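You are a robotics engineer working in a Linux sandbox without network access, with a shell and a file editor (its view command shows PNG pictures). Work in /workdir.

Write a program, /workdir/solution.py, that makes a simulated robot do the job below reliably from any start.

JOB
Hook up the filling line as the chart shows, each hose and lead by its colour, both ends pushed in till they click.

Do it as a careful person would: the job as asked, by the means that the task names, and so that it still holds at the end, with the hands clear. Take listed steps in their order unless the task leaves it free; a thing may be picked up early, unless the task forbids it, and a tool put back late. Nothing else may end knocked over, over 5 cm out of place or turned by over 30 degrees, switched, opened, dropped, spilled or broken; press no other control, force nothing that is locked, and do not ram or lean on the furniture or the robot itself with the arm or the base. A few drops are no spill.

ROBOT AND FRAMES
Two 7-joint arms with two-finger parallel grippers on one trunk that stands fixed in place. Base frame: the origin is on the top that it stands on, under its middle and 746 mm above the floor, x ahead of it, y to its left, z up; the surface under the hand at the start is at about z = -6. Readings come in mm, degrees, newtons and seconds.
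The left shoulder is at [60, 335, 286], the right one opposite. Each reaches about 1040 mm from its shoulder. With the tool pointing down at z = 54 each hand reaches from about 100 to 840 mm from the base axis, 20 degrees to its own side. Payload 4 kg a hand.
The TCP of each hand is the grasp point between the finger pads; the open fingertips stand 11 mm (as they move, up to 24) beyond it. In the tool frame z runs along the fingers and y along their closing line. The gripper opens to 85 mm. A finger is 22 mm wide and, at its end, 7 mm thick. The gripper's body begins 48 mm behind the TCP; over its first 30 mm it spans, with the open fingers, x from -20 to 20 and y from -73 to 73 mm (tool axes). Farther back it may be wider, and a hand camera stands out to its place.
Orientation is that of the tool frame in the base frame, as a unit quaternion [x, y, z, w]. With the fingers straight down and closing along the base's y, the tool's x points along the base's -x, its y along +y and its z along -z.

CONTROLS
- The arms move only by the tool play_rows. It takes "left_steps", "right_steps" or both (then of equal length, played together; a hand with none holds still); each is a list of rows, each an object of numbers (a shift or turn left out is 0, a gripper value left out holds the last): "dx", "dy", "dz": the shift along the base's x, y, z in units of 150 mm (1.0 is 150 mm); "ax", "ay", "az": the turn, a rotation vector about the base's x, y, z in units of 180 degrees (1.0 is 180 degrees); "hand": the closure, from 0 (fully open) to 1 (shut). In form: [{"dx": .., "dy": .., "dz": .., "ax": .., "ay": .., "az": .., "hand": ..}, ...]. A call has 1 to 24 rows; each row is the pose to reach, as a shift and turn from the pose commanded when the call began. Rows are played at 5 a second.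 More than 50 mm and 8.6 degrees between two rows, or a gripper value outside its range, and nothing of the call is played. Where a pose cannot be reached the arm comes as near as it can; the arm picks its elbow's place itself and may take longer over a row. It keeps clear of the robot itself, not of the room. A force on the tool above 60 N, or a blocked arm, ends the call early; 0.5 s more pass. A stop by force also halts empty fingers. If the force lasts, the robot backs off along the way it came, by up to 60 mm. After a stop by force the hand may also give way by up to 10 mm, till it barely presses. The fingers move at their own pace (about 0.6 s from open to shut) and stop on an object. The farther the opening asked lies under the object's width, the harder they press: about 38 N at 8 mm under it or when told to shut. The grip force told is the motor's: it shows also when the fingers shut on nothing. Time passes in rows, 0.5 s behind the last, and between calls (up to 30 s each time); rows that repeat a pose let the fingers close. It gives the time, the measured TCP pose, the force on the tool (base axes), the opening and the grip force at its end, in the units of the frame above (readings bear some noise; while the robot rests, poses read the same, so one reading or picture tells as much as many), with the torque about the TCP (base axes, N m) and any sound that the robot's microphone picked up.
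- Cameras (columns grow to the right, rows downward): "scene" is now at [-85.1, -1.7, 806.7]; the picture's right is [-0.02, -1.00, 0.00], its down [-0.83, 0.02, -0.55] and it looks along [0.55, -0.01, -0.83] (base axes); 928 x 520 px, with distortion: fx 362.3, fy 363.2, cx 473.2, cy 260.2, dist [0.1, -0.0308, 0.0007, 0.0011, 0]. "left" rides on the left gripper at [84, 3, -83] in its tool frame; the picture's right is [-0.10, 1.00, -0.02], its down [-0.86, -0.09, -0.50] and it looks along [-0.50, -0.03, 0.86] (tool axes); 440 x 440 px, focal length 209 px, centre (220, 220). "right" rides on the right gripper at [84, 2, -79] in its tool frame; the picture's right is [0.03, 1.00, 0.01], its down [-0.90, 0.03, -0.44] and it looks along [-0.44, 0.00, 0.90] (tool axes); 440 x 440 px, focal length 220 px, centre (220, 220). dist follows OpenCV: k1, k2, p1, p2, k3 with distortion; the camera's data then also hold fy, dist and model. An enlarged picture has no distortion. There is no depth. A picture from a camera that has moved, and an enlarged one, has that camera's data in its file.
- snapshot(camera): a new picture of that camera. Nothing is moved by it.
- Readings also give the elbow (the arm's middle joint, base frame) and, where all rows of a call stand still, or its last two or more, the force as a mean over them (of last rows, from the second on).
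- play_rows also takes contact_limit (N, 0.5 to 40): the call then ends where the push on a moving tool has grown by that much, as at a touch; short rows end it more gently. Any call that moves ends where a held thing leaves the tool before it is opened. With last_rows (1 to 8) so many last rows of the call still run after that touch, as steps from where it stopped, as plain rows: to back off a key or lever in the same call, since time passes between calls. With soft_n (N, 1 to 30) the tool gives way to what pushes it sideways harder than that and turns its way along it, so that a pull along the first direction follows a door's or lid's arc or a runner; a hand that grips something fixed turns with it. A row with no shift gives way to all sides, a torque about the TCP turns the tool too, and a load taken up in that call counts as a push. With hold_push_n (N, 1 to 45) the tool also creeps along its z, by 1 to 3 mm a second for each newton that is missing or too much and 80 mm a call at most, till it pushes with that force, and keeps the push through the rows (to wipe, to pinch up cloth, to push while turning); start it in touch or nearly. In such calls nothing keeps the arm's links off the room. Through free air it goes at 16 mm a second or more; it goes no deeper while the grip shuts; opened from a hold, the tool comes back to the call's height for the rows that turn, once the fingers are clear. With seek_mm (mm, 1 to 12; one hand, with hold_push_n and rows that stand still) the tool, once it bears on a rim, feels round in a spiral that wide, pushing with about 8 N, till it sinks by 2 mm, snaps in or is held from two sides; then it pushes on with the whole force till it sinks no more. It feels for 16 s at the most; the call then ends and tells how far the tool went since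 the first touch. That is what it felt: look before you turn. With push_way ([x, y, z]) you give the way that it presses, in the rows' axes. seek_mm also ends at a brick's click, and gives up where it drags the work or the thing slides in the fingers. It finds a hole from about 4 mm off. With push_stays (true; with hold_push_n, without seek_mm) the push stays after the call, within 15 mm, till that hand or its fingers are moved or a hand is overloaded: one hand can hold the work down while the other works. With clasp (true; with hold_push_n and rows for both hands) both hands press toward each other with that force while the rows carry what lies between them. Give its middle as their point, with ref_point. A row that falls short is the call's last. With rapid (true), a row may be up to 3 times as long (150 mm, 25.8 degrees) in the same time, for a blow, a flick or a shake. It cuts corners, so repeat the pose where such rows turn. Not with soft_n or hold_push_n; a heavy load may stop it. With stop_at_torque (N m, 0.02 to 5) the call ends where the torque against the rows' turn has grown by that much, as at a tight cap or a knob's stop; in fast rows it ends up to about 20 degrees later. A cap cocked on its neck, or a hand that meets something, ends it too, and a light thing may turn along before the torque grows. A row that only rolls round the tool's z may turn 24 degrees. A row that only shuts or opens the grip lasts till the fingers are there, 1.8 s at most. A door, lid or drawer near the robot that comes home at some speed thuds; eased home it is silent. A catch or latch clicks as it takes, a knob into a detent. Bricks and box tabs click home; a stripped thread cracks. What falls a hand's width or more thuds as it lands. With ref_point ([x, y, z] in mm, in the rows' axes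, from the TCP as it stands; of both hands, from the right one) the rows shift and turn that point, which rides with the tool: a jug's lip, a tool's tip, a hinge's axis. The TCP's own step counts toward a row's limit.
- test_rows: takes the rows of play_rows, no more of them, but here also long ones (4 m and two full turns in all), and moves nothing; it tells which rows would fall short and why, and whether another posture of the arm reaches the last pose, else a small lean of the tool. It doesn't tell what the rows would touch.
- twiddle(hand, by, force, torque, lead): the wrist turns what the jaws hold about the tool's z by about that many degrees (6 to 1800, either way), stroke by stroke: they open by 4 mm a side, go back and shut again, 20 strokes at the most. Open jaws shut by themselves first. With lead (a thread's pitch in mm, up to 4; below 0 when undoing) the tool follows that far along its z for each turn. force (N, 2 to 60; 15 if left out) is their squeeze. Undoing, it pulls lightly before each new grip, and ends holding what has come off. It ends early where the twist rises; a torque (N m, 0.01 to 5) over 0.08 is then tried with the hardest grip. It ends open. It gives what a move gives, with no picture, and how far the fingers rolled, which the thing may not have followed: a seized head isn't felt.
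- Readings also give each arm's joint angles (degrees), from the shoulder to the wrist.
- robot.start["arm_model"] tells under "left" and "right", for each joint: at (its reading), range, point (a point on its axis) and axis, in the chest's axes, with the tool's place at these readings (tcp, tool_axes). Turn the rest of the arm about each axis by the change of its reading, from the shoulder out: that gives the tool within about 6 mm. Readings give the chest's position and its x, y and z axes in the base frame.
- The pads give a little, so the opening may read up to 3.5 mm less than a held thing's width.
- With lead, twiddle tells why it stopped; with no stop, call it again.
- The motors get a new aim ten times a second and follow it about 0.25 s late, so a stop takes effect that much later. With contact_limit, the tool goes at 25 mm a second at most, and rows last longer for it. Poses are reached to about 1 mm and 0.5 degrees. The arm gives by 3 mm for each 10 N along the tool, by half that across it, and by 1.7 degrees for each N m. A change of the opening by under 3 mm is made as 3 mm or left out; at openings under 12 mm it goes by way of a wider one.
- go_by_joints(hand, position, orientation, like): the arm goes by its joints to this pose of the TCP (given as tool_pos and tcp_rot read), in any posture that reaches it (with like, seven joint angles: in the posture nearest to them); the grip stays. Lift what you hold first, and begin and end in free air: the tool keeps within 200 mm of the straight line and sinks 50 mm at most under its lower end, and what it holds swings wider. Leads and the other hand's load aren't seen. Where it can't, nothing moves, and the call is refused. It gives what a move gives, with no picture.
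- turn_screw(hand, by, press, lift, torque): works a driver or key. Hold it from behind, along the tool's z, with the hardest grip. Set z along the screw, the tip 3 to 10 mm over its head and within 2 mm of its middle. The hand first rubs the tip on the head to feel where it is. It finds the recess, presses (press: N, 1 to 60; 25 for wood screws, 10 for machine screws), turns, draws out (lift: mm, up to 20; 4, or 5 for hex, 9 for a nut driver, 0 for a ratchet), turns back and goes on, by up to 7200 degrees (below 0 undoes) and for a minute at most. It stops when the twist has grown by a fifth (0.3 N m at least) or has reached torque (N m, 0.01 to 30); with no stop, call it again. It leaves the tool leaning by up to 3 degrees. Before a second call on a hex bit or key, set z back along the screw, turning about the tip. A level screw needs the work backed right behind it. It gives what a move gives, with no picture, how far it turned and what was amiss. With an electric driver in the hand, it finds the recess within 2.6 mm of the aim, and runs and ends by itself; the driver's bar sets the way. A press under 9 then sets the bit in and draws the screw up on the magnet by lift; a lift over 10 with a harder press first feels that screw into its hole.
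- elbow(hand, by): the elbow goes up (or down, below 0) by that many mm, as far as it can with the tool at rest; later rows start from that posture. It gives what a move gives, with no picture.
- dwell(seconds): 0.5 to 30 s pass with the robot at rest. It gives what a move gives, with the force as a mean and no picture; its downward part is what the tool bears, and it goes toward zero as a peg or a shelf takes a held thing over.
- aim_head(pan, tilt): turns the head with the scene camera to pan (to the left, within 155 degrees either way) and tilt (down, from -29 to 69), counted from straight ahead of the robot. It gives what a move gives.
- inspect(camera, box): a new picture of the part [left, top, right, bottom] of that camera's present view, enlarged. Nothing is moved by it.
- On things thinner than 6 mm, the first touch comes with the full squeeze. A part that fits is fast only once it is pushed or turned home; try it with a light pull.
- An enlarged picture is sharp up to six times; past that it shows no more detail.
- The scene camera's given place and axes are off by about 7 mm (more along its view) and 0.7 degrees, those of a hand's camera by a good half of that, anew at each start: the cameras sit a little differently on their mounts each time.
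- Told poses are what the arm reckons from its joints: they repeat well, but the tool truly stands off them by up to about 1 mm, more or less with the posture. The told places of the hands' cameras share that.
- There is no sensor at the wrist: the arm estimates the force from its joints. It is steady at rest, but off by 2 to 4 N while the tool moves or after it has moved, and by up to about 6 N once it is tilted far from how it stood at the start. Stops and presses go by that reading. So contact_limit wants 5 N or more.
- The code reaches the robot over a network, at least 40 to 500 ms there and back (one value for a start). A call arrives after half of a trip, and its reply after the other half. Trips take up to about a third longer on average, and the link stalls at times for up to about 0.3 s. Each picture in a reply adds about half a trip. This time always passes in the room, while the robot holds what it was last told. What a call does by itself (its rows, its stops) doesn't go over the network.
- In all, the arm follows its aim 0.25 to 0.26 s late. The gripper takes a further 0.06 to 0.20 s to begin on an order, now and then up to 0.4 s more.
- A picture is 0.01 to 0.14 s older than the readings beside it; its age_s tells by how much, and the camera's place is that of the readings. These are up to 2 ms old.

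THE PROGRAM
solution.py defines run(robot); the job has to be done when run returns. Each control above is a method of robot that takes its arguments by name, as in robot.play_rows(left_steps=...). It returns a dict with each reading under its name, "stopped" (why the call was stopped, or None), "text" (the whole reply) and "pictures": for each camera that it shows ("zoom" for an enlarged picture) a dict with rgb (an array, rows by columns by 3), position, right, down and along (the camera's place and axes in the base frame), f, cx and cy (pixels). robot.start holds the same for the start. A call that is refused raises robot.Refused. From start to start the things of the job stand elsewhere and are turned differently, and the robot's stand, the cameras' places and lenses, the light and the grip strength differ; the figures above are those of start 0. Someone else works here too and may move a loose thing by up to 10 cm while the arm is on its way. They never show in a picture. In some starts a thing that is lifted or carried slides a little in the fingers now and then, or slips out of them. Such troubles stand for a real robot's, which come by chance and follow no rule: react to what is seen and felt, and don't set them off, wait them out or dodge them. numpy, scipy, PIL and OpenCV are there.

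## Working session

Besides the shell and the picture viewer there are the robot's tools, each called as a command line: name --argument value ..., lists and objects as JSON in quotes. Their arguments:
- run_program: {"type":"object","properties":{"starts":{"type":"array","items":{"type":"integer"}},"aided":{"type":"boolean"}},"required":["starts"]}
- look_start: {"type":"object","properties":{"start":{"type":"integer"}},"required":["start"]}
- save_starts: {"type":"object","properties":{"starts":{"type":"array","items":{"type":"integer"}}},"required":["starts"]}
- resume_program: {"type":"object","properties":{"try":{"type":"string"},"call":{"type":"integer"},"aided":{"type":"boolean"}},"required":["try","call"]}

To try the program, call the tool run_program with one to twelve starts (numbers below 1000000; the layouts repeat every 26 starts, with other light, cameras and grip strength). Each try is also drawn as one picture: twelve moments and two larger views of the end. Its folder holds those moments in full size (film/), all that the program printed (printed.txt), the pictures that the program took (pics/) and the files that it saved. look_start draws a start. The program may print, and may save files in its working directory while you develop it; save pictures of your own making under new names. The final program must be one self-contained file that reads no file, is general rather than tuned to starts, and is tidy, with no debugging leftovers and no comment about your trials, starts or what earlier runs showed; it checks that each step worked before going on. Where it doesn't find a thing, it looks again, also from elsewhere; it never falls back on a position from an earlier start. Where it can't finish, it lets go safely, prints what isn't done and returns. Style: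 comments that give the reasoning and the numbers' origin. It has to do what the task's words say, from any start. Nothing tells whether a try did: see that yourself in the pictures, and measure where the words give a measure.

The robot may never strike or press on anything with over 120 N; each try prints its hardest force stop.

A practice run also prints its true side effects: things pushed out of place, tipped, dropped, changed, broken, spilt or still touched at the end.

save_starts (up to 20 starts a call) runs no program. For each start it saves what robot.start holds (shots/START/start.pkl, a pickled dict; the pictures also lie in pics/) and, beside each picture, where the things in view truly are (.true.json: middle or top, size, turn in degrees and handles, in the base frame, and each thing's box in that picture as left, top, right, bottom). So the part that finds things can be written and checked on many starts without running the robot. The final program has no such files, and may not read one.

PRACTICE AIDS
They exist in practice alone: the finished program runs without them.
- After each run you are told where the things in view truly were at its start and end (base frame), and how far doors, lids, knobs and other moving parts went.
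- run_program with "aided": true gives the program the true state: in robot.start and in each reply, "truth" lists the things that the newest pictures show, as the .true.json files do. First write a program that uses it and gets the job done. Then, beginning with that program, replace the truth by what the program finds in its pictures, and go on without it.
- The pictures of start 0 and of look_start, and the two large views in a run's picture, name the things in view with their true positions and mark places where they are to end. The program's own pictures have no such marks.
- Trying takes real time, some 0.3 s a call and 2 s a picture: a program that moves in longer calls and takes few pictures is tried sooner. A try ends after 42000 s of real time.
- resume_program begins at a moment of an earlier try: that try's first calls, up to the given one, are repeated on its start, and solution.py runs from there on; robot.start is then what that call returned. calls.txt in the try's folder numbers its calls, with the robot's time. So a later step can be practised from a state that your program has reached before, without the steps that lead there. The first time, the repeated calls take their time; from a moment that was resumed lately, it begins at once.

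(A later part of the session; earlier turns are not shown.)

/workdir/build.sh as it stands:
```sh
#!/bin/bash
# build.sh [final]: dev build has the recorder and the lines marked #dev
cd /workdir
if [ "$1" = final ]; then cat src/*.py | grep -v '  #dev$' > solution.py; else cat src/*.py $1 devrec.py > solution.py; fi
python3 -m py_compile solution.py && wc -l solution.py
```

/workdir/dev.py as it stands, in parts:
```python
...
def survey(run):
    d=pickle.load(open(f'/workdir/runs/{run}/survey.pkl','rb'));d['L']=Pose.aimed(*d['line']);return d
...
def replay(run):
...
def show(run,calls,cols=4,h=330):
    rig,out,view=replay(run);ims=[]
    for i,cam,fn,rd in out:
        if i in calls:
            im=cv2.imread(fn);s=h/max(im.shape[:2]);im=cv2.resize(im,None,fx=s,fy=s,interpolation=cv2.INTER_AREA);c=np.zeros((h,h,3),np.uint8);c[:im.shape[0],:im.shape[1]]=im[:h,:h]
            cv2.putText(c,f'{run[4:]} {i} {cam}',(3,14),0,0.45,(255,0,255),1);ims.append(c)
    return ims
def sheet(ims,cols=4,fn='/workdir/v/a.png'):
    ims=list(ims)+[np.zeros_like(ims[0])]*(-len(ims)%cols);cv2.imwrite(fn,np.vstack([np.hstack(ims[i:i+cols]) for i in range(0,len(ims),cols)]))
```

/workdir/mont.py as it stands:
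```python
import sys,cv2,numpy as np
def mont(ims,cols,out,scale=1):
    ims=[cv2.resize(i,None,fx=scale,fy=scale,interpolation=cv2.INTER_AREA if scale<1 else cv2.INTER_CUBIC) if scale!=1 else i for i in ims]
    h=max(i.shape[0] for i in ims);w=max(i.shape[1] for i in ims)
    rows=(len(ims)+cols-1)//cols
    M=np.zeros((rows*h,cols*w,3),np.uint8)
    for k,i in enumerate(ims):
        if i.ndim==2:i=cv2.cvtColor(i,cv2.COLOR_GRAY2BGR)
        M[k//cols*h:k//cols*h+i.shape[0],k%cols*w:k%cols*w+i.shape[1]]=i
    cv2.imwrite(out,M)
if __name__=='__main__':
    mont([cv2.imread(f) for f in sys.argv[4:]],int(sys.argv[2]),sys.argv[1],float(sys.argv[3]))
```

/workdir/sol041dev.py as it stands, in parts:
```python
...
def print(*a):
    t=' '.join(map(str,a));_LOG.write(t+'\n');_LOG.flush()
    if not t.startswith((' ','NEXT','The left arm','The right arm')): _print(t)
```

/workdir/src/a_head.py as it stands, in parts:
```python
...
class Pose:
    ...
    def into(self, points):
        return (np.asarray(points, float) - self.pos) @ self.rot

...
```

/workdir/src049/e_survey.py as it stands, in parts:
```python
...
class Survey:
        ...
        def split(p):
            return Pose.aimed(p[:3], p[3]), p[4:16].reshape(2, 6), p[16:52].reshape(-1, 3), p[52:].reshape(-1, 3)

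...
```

```bash
cd /workdir && grep -E "NEXT|REACH|TOW|push|JUDGE|Trying|STOP" runs/053_start3054/log.txt | cut -c1-200 | head -36; rm -f v/a.png; python3 - <<'E'
import cv2,glob,numpy as np
fs=sorted(glob.glob('/workdir/runs/053_start3054/map*.jpg'))
ims=[cv2.imread(f)[0:240,450:850] for f in fs[:4]]
cv2.imwrite('/workdir/v/a.png',cv2.resize(np.hstack(ims),None,fx=0.8,fy=0.8,interpolation=cv2.INTER_AREA))
E
./build.sh
```

```text
  REACH right SWITCH START at [ -29. -590.   46.] h-0 lean 10 roll 0 endroll 0 open 24 slide 0 cost 3.3 to [ -19. -590.] [ -19. -590.   46.]
  push cap 35 [-0.2 -0.3] -4.4:0 -4.2:5 -4.2:9 -4.1:16 -4.0:20 -4.0:25 -3.9:25 -3.8:25 -3.9:25 -3.9:25+5 -3.8:24+5 -3.9:25+10 -3.7:26+15 -3.9:24+20 -3.7:26+25 [ 0.1 -1.1]
  JUDGE SWITCH START False
  REACH right SWITCH START at [ -29. -590.   46.] h-0 lean 10 roll 0 endroll 0 open 24 slide 0 cost 3.0 to [ -19. -590.] [ -19. -590.   46.]
  push cap 54 [-0.2  0.1] -2.6:0 -2.6:4 -2.6:9 -2.8:14 -2.8:21 -2.6:24 -2.4:30 -2.3:33 -2.2:37 -2.2:43 -2.2:48 [ 0.1 -0.7]
  JUDGE SWITCH START False
  REACH right SWITCH START at [   0. -590.   46.] h-0 lean 10 roll 0 endroll 0 open 24 slide 0 cost 6.8 to [-101. -644.] [-120. -650.   10.]
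  STOP 83 stopped in row 7 (right hand): the force on the tool changed by as much as was asked; the  None
  STOP 85 stopped in row 3 (right hand): the force on the tool changed by as much as was asked; the  None
  STOP 87 stopped in row 3 (right hand): the force on the tool changed by as much as was asked; the  None
  STOP 89 stopped in row 3 (right hand): the force on the tool changed by as much as was asked; the  None
  STOP 91 stopped in row 3 (right hand): the force on the tool changed by as much as was asked; the  None
  STOP 93 stopped in row 3 (right hand): the force on the tool changed by as much as was asked; the  None
  JUDGE SWITCH START None
NEXT white [(7, [-129.0, -660.0], 'right')] call 100
  push cap 28 [0.1 0.1] -16.5:0 -14.0:0 -11.3:0 -8.9:3 -7.6:6 -4.7:7 -3.7:13 -2.9:16 -2.4:20 1.7:15! [-0.3 -1.1]
  JUDGE SWITCH START True
NEXT blue [(9, [-363.0, -361.0], 'left'), (30, [-282.0, 12.0], 'right')] call 139
  push cap 38 [-0.7 -0.9] -14.9:0 -12.1:-0 -9.4:1 -8.9:5 -8.7:8 -8.2:10 -5.3:10 -4.8:12 -4.5:15 -4.0:17 -2.6:18 0.3:19! [0.  0.2]
  JUDGE NOZZLES A True
NEXT blue [(6, [-295.0, -270.0], 'left')] call 177
  push cap 36 [-0.2  0.1] -15.4:0 -12.4:0 -9.5:1 -8.2:3 -7.8:6 -5.8:6 -4.9:9 -4.4:11 -4.1:15 -3.6:17 -0.6:17! [ 0.2 -0.1]
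  JUDGE PUMP A True
NEXT red [(30, [-186.0, 40.0], 'left'), (17, [-77.0, -195.0], 'left')] call 218
  push cap 30 [ 0.5 -0.2] -15.1:0 -11.5:-0 -9.4:2 -8.5:5 -7.4:9 -5.4:10 -5.0:14 -4.3:17 -3.9:21 -1.8:21 1.0:22! [-0.2 -0.3]
  JUDGE FILTER IN True
NEXT yellow [(14, [-197.0, -159.0], 'left'), (16, [-153.0, 92.0], 'left')] call 253
  push cap 28 [0.9 0.1] -15.0:0 -12.2:1 -9.5:1 -8.8:5 -8.1:8 -6.5:9 -5.3:13 -4.9:15 -4.5:20 -4.1:23 -3.0:25 -2.7:28 0.9:27! [ 0.1 -0.4]
  JUDGE PUMP IN True
NEXT yellow [(10, [-216.0, -113.0], 'left')] call 291
  push cap 43 [0.  0.1] -14.9:0 -11.7:-0 -9.3:2 -8.4:5 -7.4:8 -6.0:8 -5.2:13 -4.5:17 -4.2:19 -3.1:22 -0.6:22! [-0.2  0.3]
  JUDGE FILTER OUT True
NEXT red [(8, [-263.0, -161.0], 'left')] call 329
  push cap 39 [0.1 0.1] -14.0:0 -11.4:0 -9.2:0 -7.6:4 -6.7:5 -4.8:8 -4.1:11 -3.6:14 -3.2:18 -1.9:19 0.4:20! [-0.1 -1.4]
  JUDGE URN OUT True
  JUDGE URN OUT True
2143 solution.py
```

View /workdir/v/a.png

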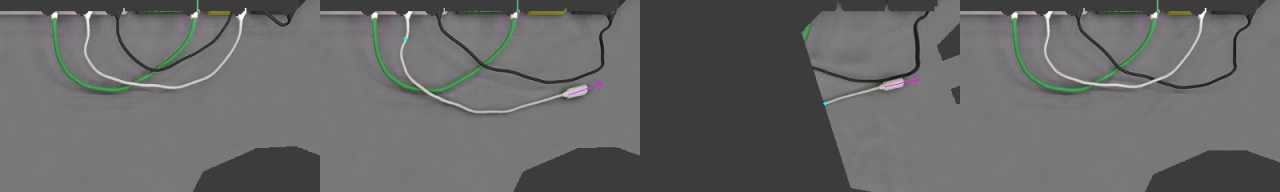

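```bash
cd /workdir && python3 - <<'E'
from dev import *
log=pickle.load(open('runs/053_start3054/log.pkl','rb'));L=survey('053_start3054')['L']
for i in range(62,100):
    n,a,r=log[i]
    if 'right_tool_pos' in r: print(i,n,a.get('contact_limit'),L.into(r['right_tool_pos']).round(),(np.array(r['right_wrist_force'])@L.rot).round(),r['right_finger_gap'],bool(r.get('stopped')),r.get('heard'))
E
```

```text
62 play_rows 8 [ -70. -589.  200.] [ 0. -1. -3.] 24.0 False None
63 go_by_joints None [ -38. -449.  428.] [ 2. -1. -2.] 24.0 False None
64 go_by_joints None [-228. -344.  633.] [ 2. -2. -2.] 24.0 False None
67 go_by_joints None [ -10. -433.  426.] [ 1. -0. -2.] 24.0 False None
68 go_by_joints None [ -21. -590.  174.] [ 1. -1. -2.] 24.0 False None
69 play_rows 8 [ -20. -590.   66.] [ 1.  0. -1.] 24.0 False None
70 play_rows None [ -22. -590.   65.] [-2.  2. -2.] 14.4 False None
71 play_rows None [ -22. -590.   65.] [ 4.  1. -1.] 14.4 False None
72 play_rows None [ -22. -590.   65.] [ 6.  2. -0.] 14.4 False None
73 play_rows None [ -22. -590.   65.] [ 9.  2. -1.] 14.4 False None
74 play_rows None [ -22. -590.   65.] [10.  1. -0.] 14.4 False None
75 play_rows None [ -23. -589.   64.] [13.  1. -1.] 14.4 False None
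76 play_rows None [ -24. -589.   64.] [11.  1. -1.] 14.4 False None
77 play_rows None [ -25. -589.   64.] [12.  1.  1.] 14.4 False None
78 play_rows None [ -27. -589.   64.] [ 9. -0.  2.] 14.4 False None
79 play_rows None [ -37. -588.   60.] [-1. -1. -1.] 13.6 False None
80 play_rows 10 [-121. -628.   60.] [-1. -1. -1.] 14.0 False None
81 play_rows 10 [-120. -629.   29.] [ 0.  3. -1.] 14.0 False None
82 play_rows None [-120. -629.   30.] [-1.  2. -1.] 24.4 False None
83 play_rows 8 [-119. -630.  129.] [ 3. -1. -6.] 24.8 True None
84 play_rows 8 [-109. -632.  107.] [-0.  1. -1.] 24.4 False None
85 play_rows 8 [-120. -630.  131.] [ 3.  0. -6.] 24.8 True None
86 play_rows 8 [-111. -630.  108.] [-1.  1. -2.] 24.4 False None
87 play_rows 8 [-120. -630.  133.] [ 2. -1. -5.] 24.8 True None
88 play_rows 8 [-114. -635.  110.] [ 1.  1. -2.] 24.4 False None
89 play_rows 12 [-119. -630.  138.] [ 6. -1. -8.] 24.8 True None
90 play_rows 8 [-106. -633.  119.] [ 0.  0. -2.] 24.4 False None
91 play_rows 20 [-116. -629.  146.] [  6.  -1. -10.] 24.8 True None
92 play_rows 8 [-106. -631.  127.] [ 0.  1. -1.] 24.4 False None
93 play_rows 35 [-110. -629.  163.] [-0. -0. -2.] 24.4 True None
94 go_by_joints None [ -22. -580.  151.] [ 1.  0. -2.] 24.4 False None
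97 go_by_joints None [   0. -418.  396.] [ 0. -1. -2.] 24.4 False None
98 go_by_joints None [-228. -343.  633.] [ 1. -0. -1.] 24.4 False None
```

run_program --starts '[4016,4042,4005,4019,4010,4017,4028,4029,4021,4026,4027,4015]'

```text
start 4016: the program ran to its end; ended at 995 s after 581 calls; force stops 0; side effects: none; picture: runs/054_start4016/film.png
truly, at the start (base frame, mm): red hose middle [382.0, 65.0, -2.0]; red coupler middle [322.0, 167.0, 1.0], turned -149.0 degrees; red coupler middle [418.0, -49.0, 1.0], turned 11.0 degrees; yellow hose middle [347.0, 104.0, 2.0]; yellow coupler middle [356.0, 218.0, 1.0], turned 178.0 degrees; yellow coupler middle [351.0, -11.0, 1.0], turned 1.0 degrees; blue hose middle [178.0, -39.0, -3.0]; blue coupler middle [215.0, 138.0, 1.0], turned -1.0 degrees; blue coupler middle [136.0, -214.0, 1.0], turned 145.0 degrees; green hose middle [303.0, -540.0, -3.0]; green coupler middle [357.0, -369.0, 1.0], turned 172.0 degrees; white lead middle [391.0, -229.0, -4.0]; white plug middle [268.0, -93.0, 0.0], turned -107.0 degrees; white plug middle [429.0, -409.0, 0.0], turned -16.0 degrees; black lead middle [276.0, -298.0, -4.0]; black plug middle [377.0, -142.0, 0.0], turned 126.0 degrees
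truly, at the end (base frame, mm): red hose middle [415.0, 68.0, 34.0]; red coupler middle [480.0, 124.0, 39.0], turned -91.0 degrees; red coupler middle [478.0, 24.0, 39.0], turned 92.0 degrees; yellow hose middle [413.0, -59.0, 38.0]; yellow coupler middle [478.0, -26.0, 39.0], turned 89.0 degrees; yellow coupler middle [477.0, -96.0, 39.0], turned 89.0 degrees; blue hose middle [392.0, -250.0, 28.0]; blue coupler middle [476.0, -141.0, 39.0], turned 90.0 degrees; blue coupler middle [473.0, -351.0, 39.0], turned 89.0 degrees; green hose middle [393.0, -285.0, 22.0]; green coupler middle [475.0, -187.0, 39.0], turned -18.0 degrees; green coupler middle [471.0, -396.0, 39.0], turned 83.0 degrees; white lead middle [387.0, -347.0, 23.0]; white plug middle [474.0, -236.0, 39.0], turned 88.0 degrees; white plug middle [472.0, -466.0, 39.0], turned -89.0 degrees; black lead middle [381.0, -418.0, 26.0]
Trying again, since the fingers did not get beside the white plug.
All twelve ends are home as the chart shows.

start 4042: the program ran to its end; ended at 1226 s after 591 calls; force stops 0; side effects: none; picture: runs/054_start4042/film.png
truly, at the start (base frame, mm): red hose middle [382.0, 65.0, -2.0]; red coupler middle [322.0, 167.0, 1.0], turned -149.0 degrees; red coupler middle [418.0, -49.0, 1.0], turned 11.0 degrees; yellow hose middle [347.0, 104.0, 2.0]; yellow coupler middle [356.0, 218.0, 1.0], turned 178.0 degrees; yellow coupler middle [351.0, -11.0, 1.0], turned 1.0 degrees; blue hose middle [178.0, -39.0, -3.0]; blue coupler middle [215.0, 138.0, 1.0], turned -1.0 degrees; blue coupler middle [136.0, -214.0, 1.0], turned 145.0 degrees; green hose middle [303.0, -540.0, -3.0]; green coupler middle [357.0, -369.0, 1.0], turned 172.0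 degrees; green coupler middle [215.0, -695.0, 1.0], turned -32.0 degrees; white lead middle [391.0, -229.0, -4.0]; white plug middle [268.0, -93.0, 0.0], turned -107.0 degrees; white plug middle [429.0, -409.0, 0.0], turned -16.0 degrees; black lead middle [276.0, -298.0, -4.0]
truly, at the end (base frame, mm): red hose middle [415.0, 68.0, 34.0]; red coupler middle [480.0, 124.0, 39.0], turned 93.0 degrees; red coupler middle [478.0, 24.0, 39.0], turned 100.0 degrees; yellow hose middle [413.0, -61.0, 39.0]; yellow coupler middle [478.0, -26.0, 39.0], turned 89.0 degrees; yellow coupler middle [477.0, -96.0, 39.0], turned 89.0 degrees; blue hose middle [392.0, -250.0, 28.0]; blue coupler middle [476.0, -141.0, 39.0], turned 91.0 degrees; blue coupler middle [473.0, -351.0, 39.0], turned 89.0 degrees; green hose middle [398.0, -288.0, 15.0]; green coupler middle [475.0, -186.0, 39.0], turned 73.0 degrees; green coupler middle [471.0, -396.0, 39.0], turned 139.0 degrees; white lead middle [395.0, -339.0, 16.0]; white plug middle [475.0, -236.0, 39.0], turned -88.0 degrees; white plug middle [472.0, -466.0, 39.0], turned 90.0 degrees; black lead middle [392.0, -390.0, 17.0]
Trying again, since the black plug is not where it was seen.
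Trying again, since the black plug is not where it was seen.
Trying again, since the black plug is not where it was seen.
All twelve ends are home as the chart shows.

start 4005: the program ran to its end; ended at 832 s after 509 calls; force stops 0; side effects: none; picture: runs/054_start4005/film.png
truly, at the start (base frame, mm): red hose middle [303.0, 121.0, 0.0]; red coupler middle [258.0, 232.0, 4.0], turned -161.0 degrees; red coupler middle [362.0, 18.0, 4.0], turned 37.0 degrees; yellow hose middle [287.0, 128.0, 3.0]; yellow coupler middle [349.0, 225.0, 4.0], turned 149.0 degrees; yellow coupler middle [232.0, 27.0, 4.0], turned -29.0 degrees; blue hose middle [139.0, 83.0, 0.0]; blue coupler middle [161.0, 262.0, 4.0], turned 167.0 degrees; blue coupler middle [117.0, -96.0, 4.0], turned -6.0 degrees; green hose middle [216.0, -384.0, 0.0]; green coupler middle [201.0, -204.0, 4.0], turned -172.0 degrees; white lead middle [311.0, -321.0, -2.0]; white plug middle [324.0, -132.0, 2.0], turned -17.0 degrees; white plug middle [378.0, -496.0, 2.0], turned -147.0 degrees; black lead middle [277.0, -324.0, -2.0]; black plug middle [190.0, -141.0, 2.0], turned 47.0 degrees
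truly, at the end (base frame, mm): red hose middle [354.0, 140.0, 36.0]; red coupler middle [419.0, 195.0, 42.0], turned 92.0 degrees; red coupler middle [418.0, 95.0, 41.0], turned 91.0 degrees; yellow hose middle [353.0, 9.0, 41.0]; yellow coupler middle [417.0, 45.0, 41.0], turned 89.0 degrees; yellow coupler middle [417.0, -25.0, 41.0], turned 90.0 degrees; blue hose middle [333.0, -180.0, 32.0]; blue coupler middle [416.0, -70.0, 41.0], turned -92.0 degrees; blue coupler middle [414.0, -280.0, 41.0], turned 114.0 degrees; green hose middle [333.0, -213.0, 29.0]; green coupler middle [416.0, -115.0, 41.0], turned -51.0 degrees; green coupler middle [414.0, -325.0, 41.0], turned -92.0 degrees; white lead middle [329.0, -284.0, 19.0]; white plug middle [416.0, -165.0, 41.0], turned -89.0 degrees; white plug middle [414.0, -395.0, 41.0], turned -93.0 degrees; black lead middle [325.0, -336.0, 19.0]
All twelve ends are home as the chart shows.

start 4019: the program ran to its end; ended at 996 s after 563 calls; force stops 0; side effects: none; picture: runs/054_start4019/film.png
truly, at the start (base frame, mm): red hose middle [467.0, 159.0, 0.0]; red coupler middle [465.0, 279.0, 3.0], turned 4.0 degrees; red coupler middle [454.0, 40.0, 3.0], turned 168.0 degrees; yellow hose middle [418.0, 205.0, 0.0]; yellow coupler middle [424.0, 319.0, 3.0], turned 173.0 degrees; yellow coupler middle [420.0, 91.0, 3.0], turned 1.0 degrees; blue hose middle [269.0, 187.0, -1.0]; blue coupler middle [304.0, 364.0, 3.0], turned -14.0 degrees; blue coupler middle [232.0, 11.0, 3.0], turned -5.0 degrees; green hose middle [193.0, -269.0, -1.0]; green coupler middle [193.0, -92.0, 3.0], turned -171.0 degrees; white lead middle [268.0, -120.0, -2.0]; white plug middle [346.0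, 58.0, 2.0], turned 154.0 degrees; white plug middle [239.0, -308.0, 2.0], turned 4.0 degrees; black lead middle [285.0, -222.0, -3.0]; black plug middle [346.0, -23.0, 2.0], turned 166.0 degrees
truly, at the end (base frame, mm): red hose middle [444.0, 197.0, 38.0]; red coupler middle [512.0, 248.0, 41.0], turned -100.0 degrees; red coupler middle [503.0, 148.0, 41.0], turned 85.0 degrees; yellow hose middle [432.0, 76.0, 36.0]; yellow coupler middle [499.0, 98.0, 41.0], turned -97.0 degrees; yellow coupler middle [492.0, 28.0, 41.0], turned 85.0 degrees; blue hose middle [397.0, -119.0, 28.0]; blue coupler middle [488.0, -16.0, 41.0], turned -99.0 degrees; blue coupler middle [469.0, -225.0, 41.0], turned 111.0 degrees; green hose middle [393.0, -153.0, 32.0]; green coupler middle [484.0, -61.0, 41.0], turned 87.0 degrees; green coupler middle [465.0, -270.0, 41.0], turned -14.0 degrees; white lead middle [383.0, -223.0, 24.0]; white plug middle [480.0, -111.0, 41.0], turned 85.0 degrees; white plug middle [459.0, -340.0, 41.0], turned 85.0 degrees; black lead middle [377.0, -274.0, 17.0]
Trying again, since a finger came down on something beside the red cord.
All twelve ends are home as the chart shows.

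start 4010: the program ran to its end; ended at 1543 s after 778 calls; force stops 0; side effects: none; picture: runs/054_start4010/film.png
truly, at the start (base frame, mm): red hose middle [445.0, 45.0, 5.0]; red coupler middle [457.0, 164.0, 8.0], turned -3.0 degrees; red coupler middle [416.0, -71.0, 8.0], turned 161.0 degrees; yellow hose middle [239.0, 90.0, 5.0]; yellow coupler middle [295.0, 190.0, 8.0], turned 155.0 degrees; yellow coupler middle [175.0, -5.0, 8.0], turned 144.0 degrees; blue hose middle [335.0, 121.0, 4.0]; blue coupler middle [348.0, 299.0, 8.0], turned 179.0 degrees; blue coupler middle [302.0, -55.0, 8.0], turned -19.0 degrees; green hose middle [276.0, -435.0, 4.0]; green coupler middle [245.0, -260.0, 8.0], turned -158.0 degrees; green coupler middle [248.0, -607.0, 8.0], turned -21.0 degrees; white lead middle [441.0, -439.0, 3.0]; white plug middle [435.0, -257.0, 7.0], turned -161.0 degrees; white plug middle [338.0, -593.0, 7.0], turned -56.0 degrees; black lead middle [335.0, -202.0, 3.0]
truly, at the end (base frame, mm): red hose middle [414.0, 90.0, 42.0]; red coupler middle [477.0, 148.0, 46.0], turned -89.0 degrees; red coupler middle [479.0, 48.0, 46.0], turned -91.0 degrees; yellow hose middle [416.0, -31.0, 41.0]; yellow coupler middle [480.0, -2.0, 46.0], turned -78.0 degrees; yellow coupler middle [481.0, -72.0, 46.0], turned -99.0 degrees; blue hose middle [403.0, -229.0, 33.0]; blue coupler middle [482.0, -117.0, 46.0], turned 88.0 degrees; blue coupler middle [485.0, -327.0, 46.0], turned 95.0 degrees; green hose middle [403.0, -260.0, 41.0]; green coupler middle [482.0, -162.0, 46.0], turned 86.0 degrees; green coupler middle [486.0, -372.0, 46.0], turned 91.0 degrees; white lead middle [400.0, -339.0, 39.0]; white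 plug middle [484.0, -212.0, 46.0], turned -94.0 degrees; white plug middle [488.0, -442.0, 46.0], turned 92.0 degrees; black lead middle [394.0, -387.0, 33.0]
Trying again, since a finger came down on something beside the blue cord.
Trying again, since the fingers did not get beside the blue plug.
Trying again, since the white plug is no longer properly in the fingers.
Trying again, since the fingers did not get beside the white plug.
Trying again, since a finger came down on something beside the white cord.
Trying again, since the fingers did not get beside the white plug.
Trying again, since a white plug is not to be found.
Trying again, since a finger came down on something beside the white cord.
Trying again, since the white plug is no longer properly in the fingers.
Trying again, since the fingers did not get beside the white plug.
All twelve ends are home as the chart shows.

start 4017: the program ran to its end; ended at 857 s after 520 calls; force stops 0; side effects: none; picture: runs/054_start4017/film.png
truly, at the start (base frame, mm): red hose middle [423.0, 78.0, -5.0]; red coupler middle [447.0, 195.0, -1.0], turned -6.0 degrees; red coupler middle [390.0, -38.0, -1.0], turned -18.0 degrees; yellow hose middle [396.0, 198.0, -5.0]; yellow coupler middle [447.0, 301.0, -1.0], turned 153.0 degrees; yellow coupler middle [345.0, 95.0, -1.0], turned -25.0 degrees; blue hose middle [180.0, 107.0, -5.0]; blue coupler middle [201.0, 281.0, -1.0], turned -21.0 degrees; blue coupler middle [237.0, -53.0, -1.0], turned -145.0 degrees; green hose middle [154.0, -352.0, -5.0]; green coupler middle [194.0, -176.0, -1.0], turned -2.0 degrees; white lead middle [372.0, -339.0, -6.0]; white plug middle [364.0, -148.0, -2.0], turned -174.0 degrees; white plug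 middle [405.0, -522.0, -3.0], turned 27.0 degrees; black lead middle [337.0, -401.0, -4.0]; black plug middle [399.0, -204.0, -2.0], turned -20.0 degrees
truly, at the end (base frame, mm): red hose middle [426.0, 121.0, 33.0]; red coupler middle [492.0, 174.0, 36.0], turned 87.0 degrees; red coupler middle [489.0, 74.0, 37.0], turned 20.0 degrees; yellow hose middle [422.0, -3.0, 32.0]; yellow coupler middle [487.0, 24.0, 37.0], turned 84.0 degrees; yellow coupler middle [485.0, -46.0, 37.0], turned -83.0 degrees; blue hose middle [399.0, -199.0, 23.0]; blue coupler middle [484.0, -92.0, 36.0], turned 81.0 degrees; blue coupler middle [478.0, -301.0, 37.0], turned -92.0 degrees; green hose middle [398.0, -234.0, 27.0]; green coupler middle [483.0, -136.0, 36.0], turned 51.0 degrees; green coupler middle [477.0, -346.0, 37.0], turned 88.0 degrees; white lead middle [395.0, -310.0, 15.0]; white plug middle [482.0, -186.0, 37.0], turned -92.0 degrees; white plug middle [475.0, -416.0, 37.0], turned 89.0 degrees; black lead middle [391.0, -350.0, 13.0]
All twelve ends are home as the chart shows.

start 4028: the program ran to its end; ended at 869 s after 512 calls; force stops 0; side effects: none; picture: runs/054_start4028/film.png
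truly, at the start (base frame, mm): red hose middle [416.0, 100.0, -3.0]; red coupler middle [446.0, 216.0, 0.0], turned 164.0 degrees; red coupler middle [390.0, -17.0, 0.0], turned 166.0 degrees; yellow hose middle [308.0, 76.0, -3.0]; yellow coupler middle [308.0, 191.0, 0.0], turned 179.0 degrees; yellow coupler middle [322.0, -38.0, 0.0], turned -169.0 degrees; blue hose middle [225.0, 66.0, -4.0]; blue coupler middle [233.0, 245.0, 0.0], turned -12.0 degrees; blue coupler middle [258.0, -109.0, 0.0], turned -163.0 degrees; green hose middle [208.0, -293.0, -4.0]; green coupler middle [207.0, -113.0, 0.0], turned -177.0 degrees; white lead middle [395.0, -379.0, -4.0]; white plug middle [311.0, -219.0, -1.0], turned 51.0 degrees; white plug middle [455.0, -554.0, -1.0], turned -137.0 degrees; black lead middle [388.0, -349.0, -5.0]; black plug middle [463.0, -153.0, -1.0], turned -27.0 degrees
truly, at the end (base frame, mm): red hose middle [428.0, 110.0, 33.0]; red coupler middle [492.0, 167.0, 38.0], turned 90.0 degrees; red coupler middle [492.0, 66.0, 38.0], turned -84.0 degrees; yellow hose middle [430.0, -12.0, 33.0]; yellow coupler middle [494.0, 17.0, 38.0], turned -89.0 degrees; yellow coupler middle [495.0, -54.0, 38.0], turned -106.0 degrees; blue hose middle [415.0, -210.0, 25.0]; blue coupler middle [494.0, -98.0, 38.0], turned 91.0 degrees; blue coupler middle [498.0, -308.0, 38.0], turned 91.0 degrees; green hose middle [415.0, -245.0, 29.0]; green coupler middle [496.0, -143.0, 38.0], turned 89.0 degrees; green coupler middle [498.0, -353.0, 38.0], turned 91.0 degrees; white lead middle [412.0, -314.0, 17.0]; white plug middle [496.0, -193.0, 38.0], turned -89.0 degrees; white plug middle [500.0, -423.0, 38.0], turned -90.0 degrees; black lead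 middle [409.0, -366.0, 17.0]
All twelve ends are home as the chart shows.

start 4029: the program ran to its end; ended at 1070 s after 549 calls; force stops 0; side effects: none; picture: runs/054_start4029/film.png
truly, at the start (base frame, mm): red hose middle [356.0, 97.0, -2.0]; red coupler middle [365.0, 217.0, 2.0], turned 171.0 degrees; red coupler middle [356.0, -23.0, 2.0], turned -179.0 degrees; yellow hose middle [300.0, 201.0, -2.0]; yellow coupler middle [333.0, 310.0, 2.0], turned 160.0 degrees; yellow coupler middle [275.0, 89.0, 2.0], turned -11.0 degrees; blue hose middle [190.0, 87.0, -2.0]; blue coupler middle [221.0, 262.0, 2.0], turned 175.0 degrees; blue coupler middle [142.0, -86.0, 2.0], turned -17.0 degrees; green hose middle [296.0, -403.0, -1.0]; green coupler middle [210.0, -244.0, 2.0], turned 32.0 degrees; green coupler middle [373.0, -565.0, 2.0], turned -154.0 degrees; white lead middle [418.0, -318.0, -4.0]; white plug middle [407.0, -129.0, 0.0], turned -161.0 degrees; white plug middle [381.0, -508.0, 0.0], turned -11.0 degrees; black lead middle [308.0, -355.0, -4.0]
truly, at the end (base frame, mm): red hose middle [391.0, 155.0, 35.0]; red coupler middle [456.0, 210.0, 40.0], turned -143.0 degrees; red coupler middle [455.0, 110.0, 40.0], turned -86.0 degrees; yellow hose middle [390.0, 32.0, 35.0]; yellow coupler middle [455.0, 60.0, 39.0], turned 87.0 degrees; yellow coupler middle [454.0, -10.0, 39.0], turned 91.0 degrees; blue hose middle [370.0, -165.0, 29.0]; blue coupler middle [453.0, -55.0, 40.0], turned -101.0 degrees; blue coupler middle [451.0, -265.0, 39.0], turned 111.0 degrees; green hose middle [370.0, -201.0, 23.0]; green coupler middle [452.0, -100.0, 39.0], turned -87.0 degrees; green coupler middle [450.0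, -310.0, 39.0], turned -99.0 degrees; white lead middle [368.0, -279.0, 14.0]; white plug middle [453.0, -150.0, 39.0], turned 89.0 degrees; white plug middle [450.0, -380.0, 39.0], turned 97.0 degrees; black lead middle [377.0, -332.0, 19.0]
Trying again, since a finger came down on something beside the black cord.
Trying again, since the fingers did not get beside the black plug.
All twelve ends are home as the chart shows.

start 4021: the program ran to its end; ended at 917 s after 541 calls; force stops 0; side effects: none; picture: runs/054_start4021/film.png
truly, at the start (base frame, mm): red hose middle [444.0, 107.0, 3.0]; red coupler middle [469.0, 225.0, 7.0], turned -12.0 degrees; red coupler middle [420.0, -11.0, 7.0], turned 167.0 degrees; yellow hose middle [336.0, 150.0, 4.0]; yellow coupler middle [369.0, 260.0, 7.0], turned 165.0 degrees; yellow coupler middle [320.0, 36.0, 7.0], turned -6.0 degrees; blue hose middle [266.0, 223.0, 3.0]; blue coupler middle [328.0, 391.0, 7.0], turned -24.0 degrees; blue coupler middle [245.0, 48.0, 7.0], turned -177.0 degrees; green hose middle [299.0, -438.0, 3.0]; green coupler middle [361.0, -275.0, 7.0], turned -33.0 degrees; green coupler middle [292.0, -616.0, 7.0], turned -173.0 degrees; white lead middle [426.0, -216.0, 3.0]; white plug middle [465.0, -23.0, 6.0], turned 169.0 degrees; white plug middle [393.0, -408.0, 6.0], turned -9.0 degrees; black lead middle [432.0, -321.0, 4.0]
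truly, at the end (base frame, mm): red hose middle [443.0, 132.0, 40.0]; red coupler middle [511.0, 181.0, 45.0], turned 85.0 degrees; red coupler middle [502.0, 81.0, 45.0], turned -91.0 degrees; yellow hose middle [432.0, 10.0, 40.0]; yellow coupler middle [498.0, 32.0, 45.0], turned -138.0 degrees; yellow coupler middle [492.0, -38.0, 45.0], turned 88.0 degrees; blue hose middle [396.0, -186.0, 35.0]; blue coupler middle [488.0, -83.0, 45.0], turned -94.0 degrees; blue coupler middle [470.0, -292.0, 45.0], turned -102.0 degrees; green hose middle [395.0, -220.0, 28.0]; green coupler middle [484.0, -128.0, 45.0], turned -92.0 degrees; green coupler middle [466.0, -337.0, 45.0], turned -97.0 degrees; white lead middle [384.0, -290.0, 27.0]; white plug middle [481.0, -178.0, 45.0], turned -93.0 degrees; white plug middle [460.0, -407.0, 45.0], turned 86.0 degrees; black lead middle [376.0, -339.0, 28.0]
All twelve ends are home as the chart shows.

start 4026: the program ran to its end; ended at 987 s after 532 calls; force stops 0; side effects: none; picture: runs/054_start4026/film.png
truly, at the start (base frame, mm): red hose middle [420.0, 117.0, -2.0]; red coupler middle [438.0, 236.0, 2.0], turned -12.0 degrees; red coupler middle [416.0, -2.0, 2.0], turned -180.0 degrees; yellow hose middle [333.0, 177.0, -1.0]; yellow coupler middle [364.0, 288.0, 2.0], turned -13.0 degrees; yellow coupler middle [284.0, 74.0, 1.0], turned 154.0 degrees; blue hose middle [231.0, 295.0, -2.0]; blue coupler middle [240.0, 475.0, 2.0], turned -10.0 degrees; blue coupler middle [260.0, 120.0, 2.0], turned 15.0 degrees; green hose middle [262.0, -258.0, -2.0]; green coupler middle [164.0, -118.0, 2.0], turned -126.0 degrees; green coupler middle [261.0, -423.0, 2.0], turned -23.0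 degrees; white lead middle [303.0, -152.0, -2.0]; white plug middle [387.0, 4.0, 0.0], turned 122.0 degrees; white plug middle [357.0, -316.0, 0.0], turned 45.0 degrees; black lead middle [295.0, -259.0, -4.0]
truly, at the end (base frame, mm): red hose middle [412.0, 225.0, 36.0]; red coupler middle [477.0, 280.0, 40.0], turned 95.0 degrees; red coupler middle [475.0, 180.0, 40.0], turned -65.0 degrees; yellow hose middle [410.0, 103.0, 35.0]; yellow coupler middle [475.0, 130.0, 39.0], turned -91.0 degrees; yellow coupler middle [474.0, 60.0, 39.0], turned -91.0 degrees; blue hose middle [389.0, -94.0, 30.0]; blue coupler middle [473.0, 15.0, 39.0], turned -91.0 degrees; blue coupler middle [469.0, -195.0, 39.0], turned 117.0 degrees; green hose middle [389.0, -128.0, 27.0]; green coupler middle [472.0, -30.0, 39.0], turned 87.0 degrees; green coupler middle [469.0, -240.0, 39.0], turned -89.0 degrees; white lead middle [385.0, -200.0, 19.0]; white plug middle [472.0, -80.0, 39.0], turned -89.0 degrees; white plug middle [469.0, -310.0, 39.0], turned 90.0 degrees; black lead middle [380.0, -249.0, 17.0]
All twelve ends are home as the chart shows.

start 4027: the program ran to its end; ended at 1097 s after 580 calls; force stops 0; side effects: none; picture: runs/054_start4027/film.png
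truly, at the start (base frame, mm): red hose middle [284.0, 209.0, -5.0]; red coupler middle [246.0, 322.0, -2.0], turned 12.0 degrees; red coupler middle [348.0, 109.0, -2.0], turned 35.0 degrees; yellow hose middle [383.0, 174.0, -5.0]; yellow coupler middle [363.0, 287.0, -2.0], turned 11.0 degrees; yellow coupler middle [401.0, 61.0, -2.0], turned -175.0 degrees; blue hose middle [216.0, 189.0, -5.0]; blue coupler middle [181.0, 358.0, -2.0], turned -155.0 degrees; blue coupler middle [171.0, 20.0, -2.0], turned -33.0 degrees; green hose middle [273.0, -390.0, -5.0]; green coupler middle [219.0, -219.0, -2.0], turned -153.0 degrees; green coupler middle [276.0, -565.0, -2.0], turned -8.0 degrees; white lead middle [406.0, -367.0, -7.0]; white plug middle [402.0, -172.0, -3.0], turned 175.0 degrees; white plug middle [422.0, -559.0, -3.0], turned -14.0 degrees; black lead middle [198.0, -250.0, -7.0]
truly, at the end (base frame, mm): red hose middle [374.0, 187.0, 33.0]; red coupler middle [438.0, 243.0, 37.0], turned -104.0 degrees; red coupler middle [437.0, 143.0, 36.0], turned 98.0 degrees; yellow hose middle [371.0, 65.0, 33.0]; yellow coupler middle [436.0, 93.0, 37.0], turned -126.0 degrees; yellow coupler middle [435.0, 23.0, 36.0], turned 93.0 degrees; blue hose middle [350.0, -132.0, 26.0]; blue coupler middle [434.0, -22.0, 36.0], turned -91.0 degrees; blue coupler middle [431.0, -232.0, 36.0], turned 95.0 degrees; green hose middle [351.0, -165.0, 21.0]; green coupler middle [433.0, -67.0, 36.0], turned 73.0 degrees; green coupler middle [430.0, -277.0, 36.0], turned -93.0 degrees; white lead middle [347.0, -234.0, 14.0]; white plug middle [434.0, -117.0, 36.0], turned 89.0 degrees; white plug middle [430.0, -347.0, 36.0], turned 85.0 degrees; black lead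 middle [340.0, -288.0, 17.0]
All twelve ends are home as the chart shows.

start 4015: the program ran to its end; ended at 939 s after 526 calls; force stops 0; side effects: none; picture: runs/054_start4015/film.png
truly, at the start (base frame, mm): red hose middle [392.0, 27.0, -3.0]; red coupler middle [356.0, 140.0, -1.0], turned 2.0 degrees; red coupler middle [414.0, -91.0, -2.0], turned -173.0 degrees; yellow hose middle [386.0, 83.0, -5.0]; yellow coupler middle [311.0, 169.0, -2.0], turned -133.0 degrees; yellow coupler middle [438.0, -17.0, -2.0], turned 20.0 degrees; blue hose middle [199.0, 3.0, -5.0]; blue coupler middle [192.0, 176.0, -2.0], turned -165.0 degrees; blue coupler middle [139.0, -163.0, -2.0], turned -34.0 degrees; green hose middle [297.0, -471.0, -5.0]; green coupler middle [239.0, -300.0, -2.0], turned 22.0 degrees; green coupler middle [338.0, -645.0, -2.0], turned -170.0 degrees; white lead middle [467.0, -487.0, -7.0]; white plug middle [388.0, -318.0, -3.0], turned -136.0 degrees; white plug middle [435.0, -663.0, -3.0], turned -50.0 degrees; black lead middle [363.0, -340.0, -7.0]
truly, at the end (base frame, mm): red hose middle [412.0, 50.0, 32.0]; red coupler middle [476.0, 107.0, 36.0], turned -92.0 degrees; red coupler middle [476.0, 6.0, 36.0], turned -90.0 degrees; yellow hose middle [413.0, -72.0, 32.0]; yellow coupler middle [477.0, -43.0, 36.0], turned -92.0 degrees; yellow coupler middle [477.0, -114.0, 36.0], turned 90.0 degrees; blue hose middle [397.0, -270.0, 27.0]; blue coupler middle [478.0, -158.0, 36.0], turned 91.0 degrees; blue coupler middle [479.0, -368.0, 36.0], turned 91.0 degrees; green hose middle [397.0, -304.0, 23.0]; green coupler middle [478.0, -203.0, 36.0], turned -89.0 degrees; green coupler middle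 [480.0, -413.0, 36.0], turned -99.0 degrees; white lead middle [395.0, -374.0, 15.0]; white plug middle [479.0, -253.0, 36.0], turned 90.0 degrees; white plug middle [481.0, -483.0, 36.0], turned 92.0 degrees; black lead middle [392.0, -424.0, 14.0]
All twelve ends are home as the chart shows.
```

```bash
cd /workdir; grep -E "NEXT|HOOK|REACH|TOW|took|held|JUDGE|Trying|STOP" runs/054_start4010/log.txt | cut -c1-150 | awk '/NEXT white/{f=1} f' | head -64; echo; grep -E "NEXT|HOOK|REACH|TOW|Trying|STOP" runs/054_start4042/log.txt | cut -c1-150 | grep -B2 -A3 Trying
```

```text
NEXT white [(26, [-175.0, -751.0], 'right'), (12, [-66.0, -401.0], 'right')] call 338
  HOOK right PUMP START swing -108 at [ -64. -395.    7.] h108 lean 10 roll -8 endroll -0 open 20 slide 0 cost 9.6 to [-120. -360.]
  took right gap 14.0 grip 39.8 off [-0.35  0.35 -0.12]
  held [ 0.8 -0.   0.3] h0.1 r0.4 0.28
  held [9.2 0.4 6.3] h0.1 r7.9 0.31
Trying again, since the white plug is no longer properly in the fingers.
  STOP 354 stopped in row 2 (right hand): the force on the tool changed by as much as was asked; the  None
  JUDGE PUMP START None
NEXT black [(7, [-91.0, -180.0], 'right'), (20, [-104.0, -554.0], 'right')] call 363
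  HOOK right PUMP POWER swing -37 at [ -92. -176.    7.] h37 lean 10 roll 0 endroll 0 open 26 slide 0 cost 2.4 to [-120. -405.]
  took right gap 14.3 grip 39.7 off [-0.18 -0.1   0.11]
  held [0.4 0.3 0. ] h-0.0 r-0.2 0.88
  JUDGE PUMP POWER True
NEXT black [(10, [-101.0, -552.0], 'right')] call 393
  HOOK right BATTERY POWER swing 21 at [-100. -546.    7.] h-21 lean 10 roll 0 endroll 0 open 20 slide -8 cost 7.1 to [ -70. -665.]
  took right gap 14.0 grip 39.5 off [-0.83  0.2   0.12]
  held [-0.8  0.3 -0. ] h-0.1 r-0.1 0.86
  JUDGE BATTERY POWER True
NEXT white [(25, [-116.0, -713.0], 'right')] call 432
  HOOK right SWITCH START swing 104 at [-112. -708.    7.] h-104 lean 10 roll 0 endroll 0 open 26 slide 0 cost 3.7 to [-120. -590.]
  took right gap 14.0 grip 39.7 off [-0.39  0.25  0.52]
  held [-1.5  0.1  0.1] h-0.5 r0.0 0.88
  JUDGE SWITCH START True
NEXT white [(7, [-73.0, -340.0], 'left')] call 469
  HOOK left PUMP START swing -2 at [ -72. -339.    7.] h2 lean 10 roll 0 endroll 0 open 20 slide 26 cost 7.0 to [ -70. -360.]
Trying again, since the fingers did not get beside the white plug.
NEXT white [(47, [-67.0, -347.0], None)] call 483
  HOOK left PUMP START swing -2 at [ -73. -340.    7.] h2 lean 10 roll 0 endroll 0 open 20 slide 0 cost 4.3 to [ -70. -360.]
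  STOP 492 stopped in row 2 (left hand): the force on the tool changed by as much as was asked; the c None
  STOP 493 stopped in row 1 (left hand): the force on the tool changed by as much as was asked; the c None
Trying again, since a finger came down on something beside the white cord.
NEXT white [(28, [-69.0, -354.0], 'left')] call 498
  HOOK left PUMP START swing 5 at [ -71. -347.    7.] h-5 lean 10 roll 0 endroll 0 open 20 slide 8 cost 5.5 to [ -70. -360.]
Trying again, since the fingers did not get beside the white plug.
NEXT white [(50, [-71.0, -354.0], None)] call 514
  TOW left r 7 at [ -72. -347.    7.] h-5 lean 0 roll 0 endroll 0 open 20 slide 20 cost 6.9 to [-203. -418.] []
  took left gap 14.3 grip 39.8 off [ 0.3   0.34 -0.15]
  STOP 529 stopped in row 6 (left hand): the force on the tool changed by as much as was asked; the c None
  STOP 531 stopped in row 3 (left hand): the force on the tool changed by as much as was asked; the c None
  STOP 533 stopped in row 5 (left hand): the force on the tool changed by as much as was asked; the c None
Trying again, since a white plug is not to be found.
  JUDGE PUMP START None
NEXT yellow [(5, [-326.0, -162.0], 'left'), (6, [-187.0, 57.0], 'right')] call 564
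  HOOK left PUMP IN swing 127 at [-323. -158.    8.] h-127 lean 10 roll 0 endroll 0 open 28 slide 0 cost 3.0 to [-120. -220.]
  took left gap 16.5 grip 40.3 off [-0.48 -0.02  0.04]
  held [-0.   0.3  0.8] h-0.1 r0.2 0.99
  JUDGE PUMP IN True
NEXT yellow [(7, [-246.0, -169.0], 'right')] call 600
  HOOK right FILTER OUT swing -163 at [-243. -166.    8.] h163 lean 10 roll 0 endroll 0 open 28 slide 0 cost 5.0 to [ -70. -150.]
  took right gap 16.5 grip 40.1 off [ 0.37 -0.24  0.71]
  held [-1.5  0.4 -0.2] h0.3 r0.4 0.97
  JUDGE FILTER OUT True
NEXT white [(36, [-117.0, -359.0], 'left')] call 634
  HOOK left PUMP START swing 3 at [-106. -360.    7.] h-3 lean 10 roll 0 endroll 0 open 20 slide -20 cost 5.1 to [-120. -360.]
  STOP 643 stopped in row 2 (left hand): the force on the tool changed by as much as was asked; the c None
  STOP 644 stopped in row 1 (left hand): the force on the tool changed by as much as was asked; the c None
Trying again, since a finger came down on something beside the white cord.
NEXT white [(36, [-115.0, -347.0], 'left')] call 649
  HOOK left PUMP START swing -5 at [-106. -347.    7.] h5 lean 10 roll 0 endroll 0 open 20 slide -20 cost 5.1 to [-120. -360.]
  STOP 658 stopped in row 2 (left hand): the force on the tool changed by as much as was asked; the c None
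  took left gap 14.3 grip 39.8 off [-2.37 -2.49  0.43]
  held [ 2.  -0.4  0.2] h0.1 r0.2 0.31
  held [ 1.2 -0.3  0.9] h0.0 r0.6 0.32
Trying again, since the white plug is no longer properly in the fingers.

  HOOK left NOZZLES B swing 97 at [-212. -580.    8.] h-97 lean 20 roll 0 endroll -15 open 28 slide 0 cost 8.0 to [-120. -520.]
NEXT black [(35, [-110.0, -268.0], 'left'), (76, [-399.0, -112.0], None), (18, [-228.0, -641.0], 'right')] call 136
Trying again, since the black plug is not where it was seen.
NEXT black [(34, [-110.0, -268.0], 'left'), (76, [-399.0, -112.0], None)] call 146
  HOOK left PUMP POWER swing -68 at [-108. -259.    7.] h68 lean 10 roll 0 endroll 0 open 26 slide 0 cost 2.2 to [-120. -405.]
NEXT black [(48, [-399.0, -112.0], None)] call 179
Trying again, since the black plug is not where it was seen.
NEXT black [(58, [-399.0, -112.0], None)] call 187
Trying again, since the black plug is not where it was seen.
NEXT black [(33, [-11.0, -620.0], None)] call 197
  TOW right r 7 at [  -8. -621.    7.] h-66 lean 20 roll 24 endroll 24 open 20 slide 0 cost 25.1 to [ -87. -667.] []
  STOP 212 stopped in row 1 (right hand): the force on the tool changed by as much as was asked; the  None
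```

```bash
cd /workdir && rm -f v/a.png; python3 - <<'E'
from dev import *
r='054_start4010';rig,out,view=replay(r)
print([(o[0],o[1]) for o in out if 338<o[0]<356 or 469<o[0]<483 or 655<o[0]<672])
c1=[o[0] for o in out if 342<o[0]<354];c2=[o[0] for o in out if 655<o[0]<672]
r2='054_start4042';rig,out2,view=replay(r2);c3=[o[0] for o in out2 if 136<o[0]<144];print(c3)
sheet(show(r,c1[-2:]+c2[-4:],h=280)+show(r2,c3[:2],h=280))
E
grep -A6 "call 136" runs/054_start4042/log.txt | cut -c1-120
```

```text
[(342, 'right'), (343, 'right'), (346, 'right'), (352, 'right'), (471, 'left'), (472, 'left'), (475, 'left'), (478, 'left'), (482, 'scene'), (657, 'left'), (661, 'left'), (665, 'left'), (671, 'left')]
[140, 141]
NEXT black [(35, [-110.0, -268.0], 'left'), (76, [-399.0, -112.0], None), (18, [-228.0, -641.0], 'right')] call 136
  lying black [ 253.5 -513.2   -0.5] h-97.0 r0.0 0.0 0.0
  lying black [ 253.5 -513.2   -0.5] h-97.0 r0.0 0.0 0.0
  lying black [ 253.5 -513.2   -0.5] h-97.0 r0.0 0.0 0.0
Trying again, since the black plug is not where it was seen.
NEXT black [(34, [-110.0, -268.0], 'left'), (76, [-399.0, -112.0], None)] call 146
  lying black [ 378.7 -134.8    1.4] h66.6 r-2.5 1.9 0.98
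```

View /workdir/v/a.png

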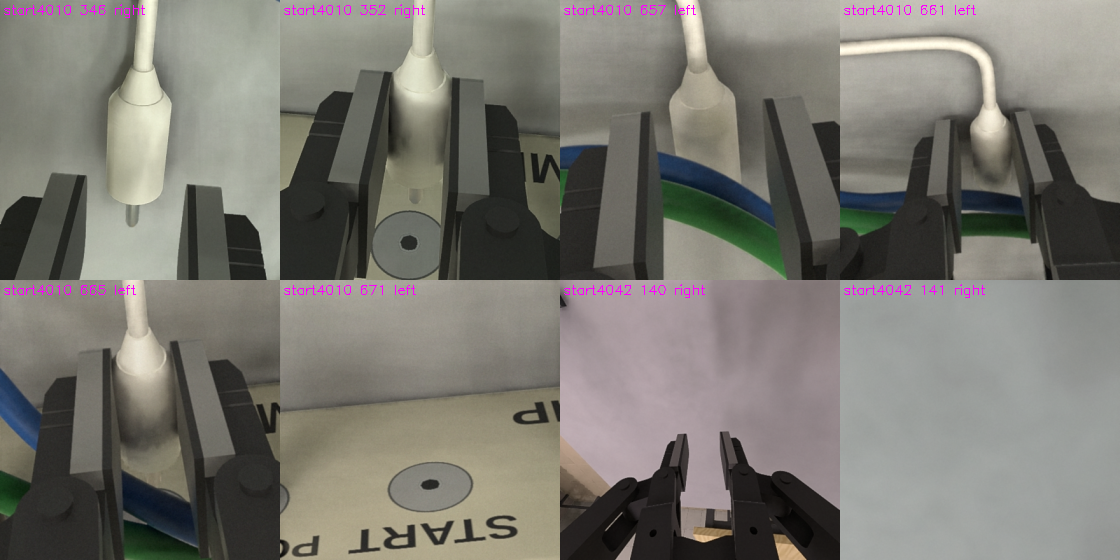

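```bash
cd /workdir && python3 - <<'E'
import glob,re,numpy as np
res={}
for f in sorted(glob.glob('runs/0[345]*/log.txt')):
    if int(f[5:8])<37: continue
    lab=None;cur=[]
    for l in open(f):
        if l.startswith('  HOOK'): lab=' '.join(l.split()[2:4])
        if l.startswith('  held'): cur.append(float(l.split()[-1]))
        elif cur: res.setdefault(lab,[]).append((max(cur),f[5:-8]));cur=[]
for k,v in res.items():
    v.sort();print(k,len(v),np.median([a for a,b in v]),[(a,b[:3]+'/'+b[9:]) for a,b in v[:8] if a<0.6])
E
grep -n "measure_held" *.py | grep -v sol | head
```

```text
FILTER IN 57 0.98 []
URN OUT 59 0.98 []
SWITCH START 58 0.84 []
PUMP START 58 0.6799999999999999 [(0.31, '054/4010'), (0.32, '054/4010'), (0.46, '040/6015'), (0.49, '040/6012'), (0.5, '037/5056'), (0.52, '037/5030'), (0.53, '049/3028'), (0.53, '054/4017')]
PUMP B 55 0.98 []
NOZZLES B 55 0.98 []
PUMP IN 55 0.98 []
FILTER OUT 58 0.99 []
BATTERY POWER 56 0.88 []
PUMP POWER 55 0.93 []
NOZZLES A 56 0.99 []
PUMP A 56 0.98 []
```

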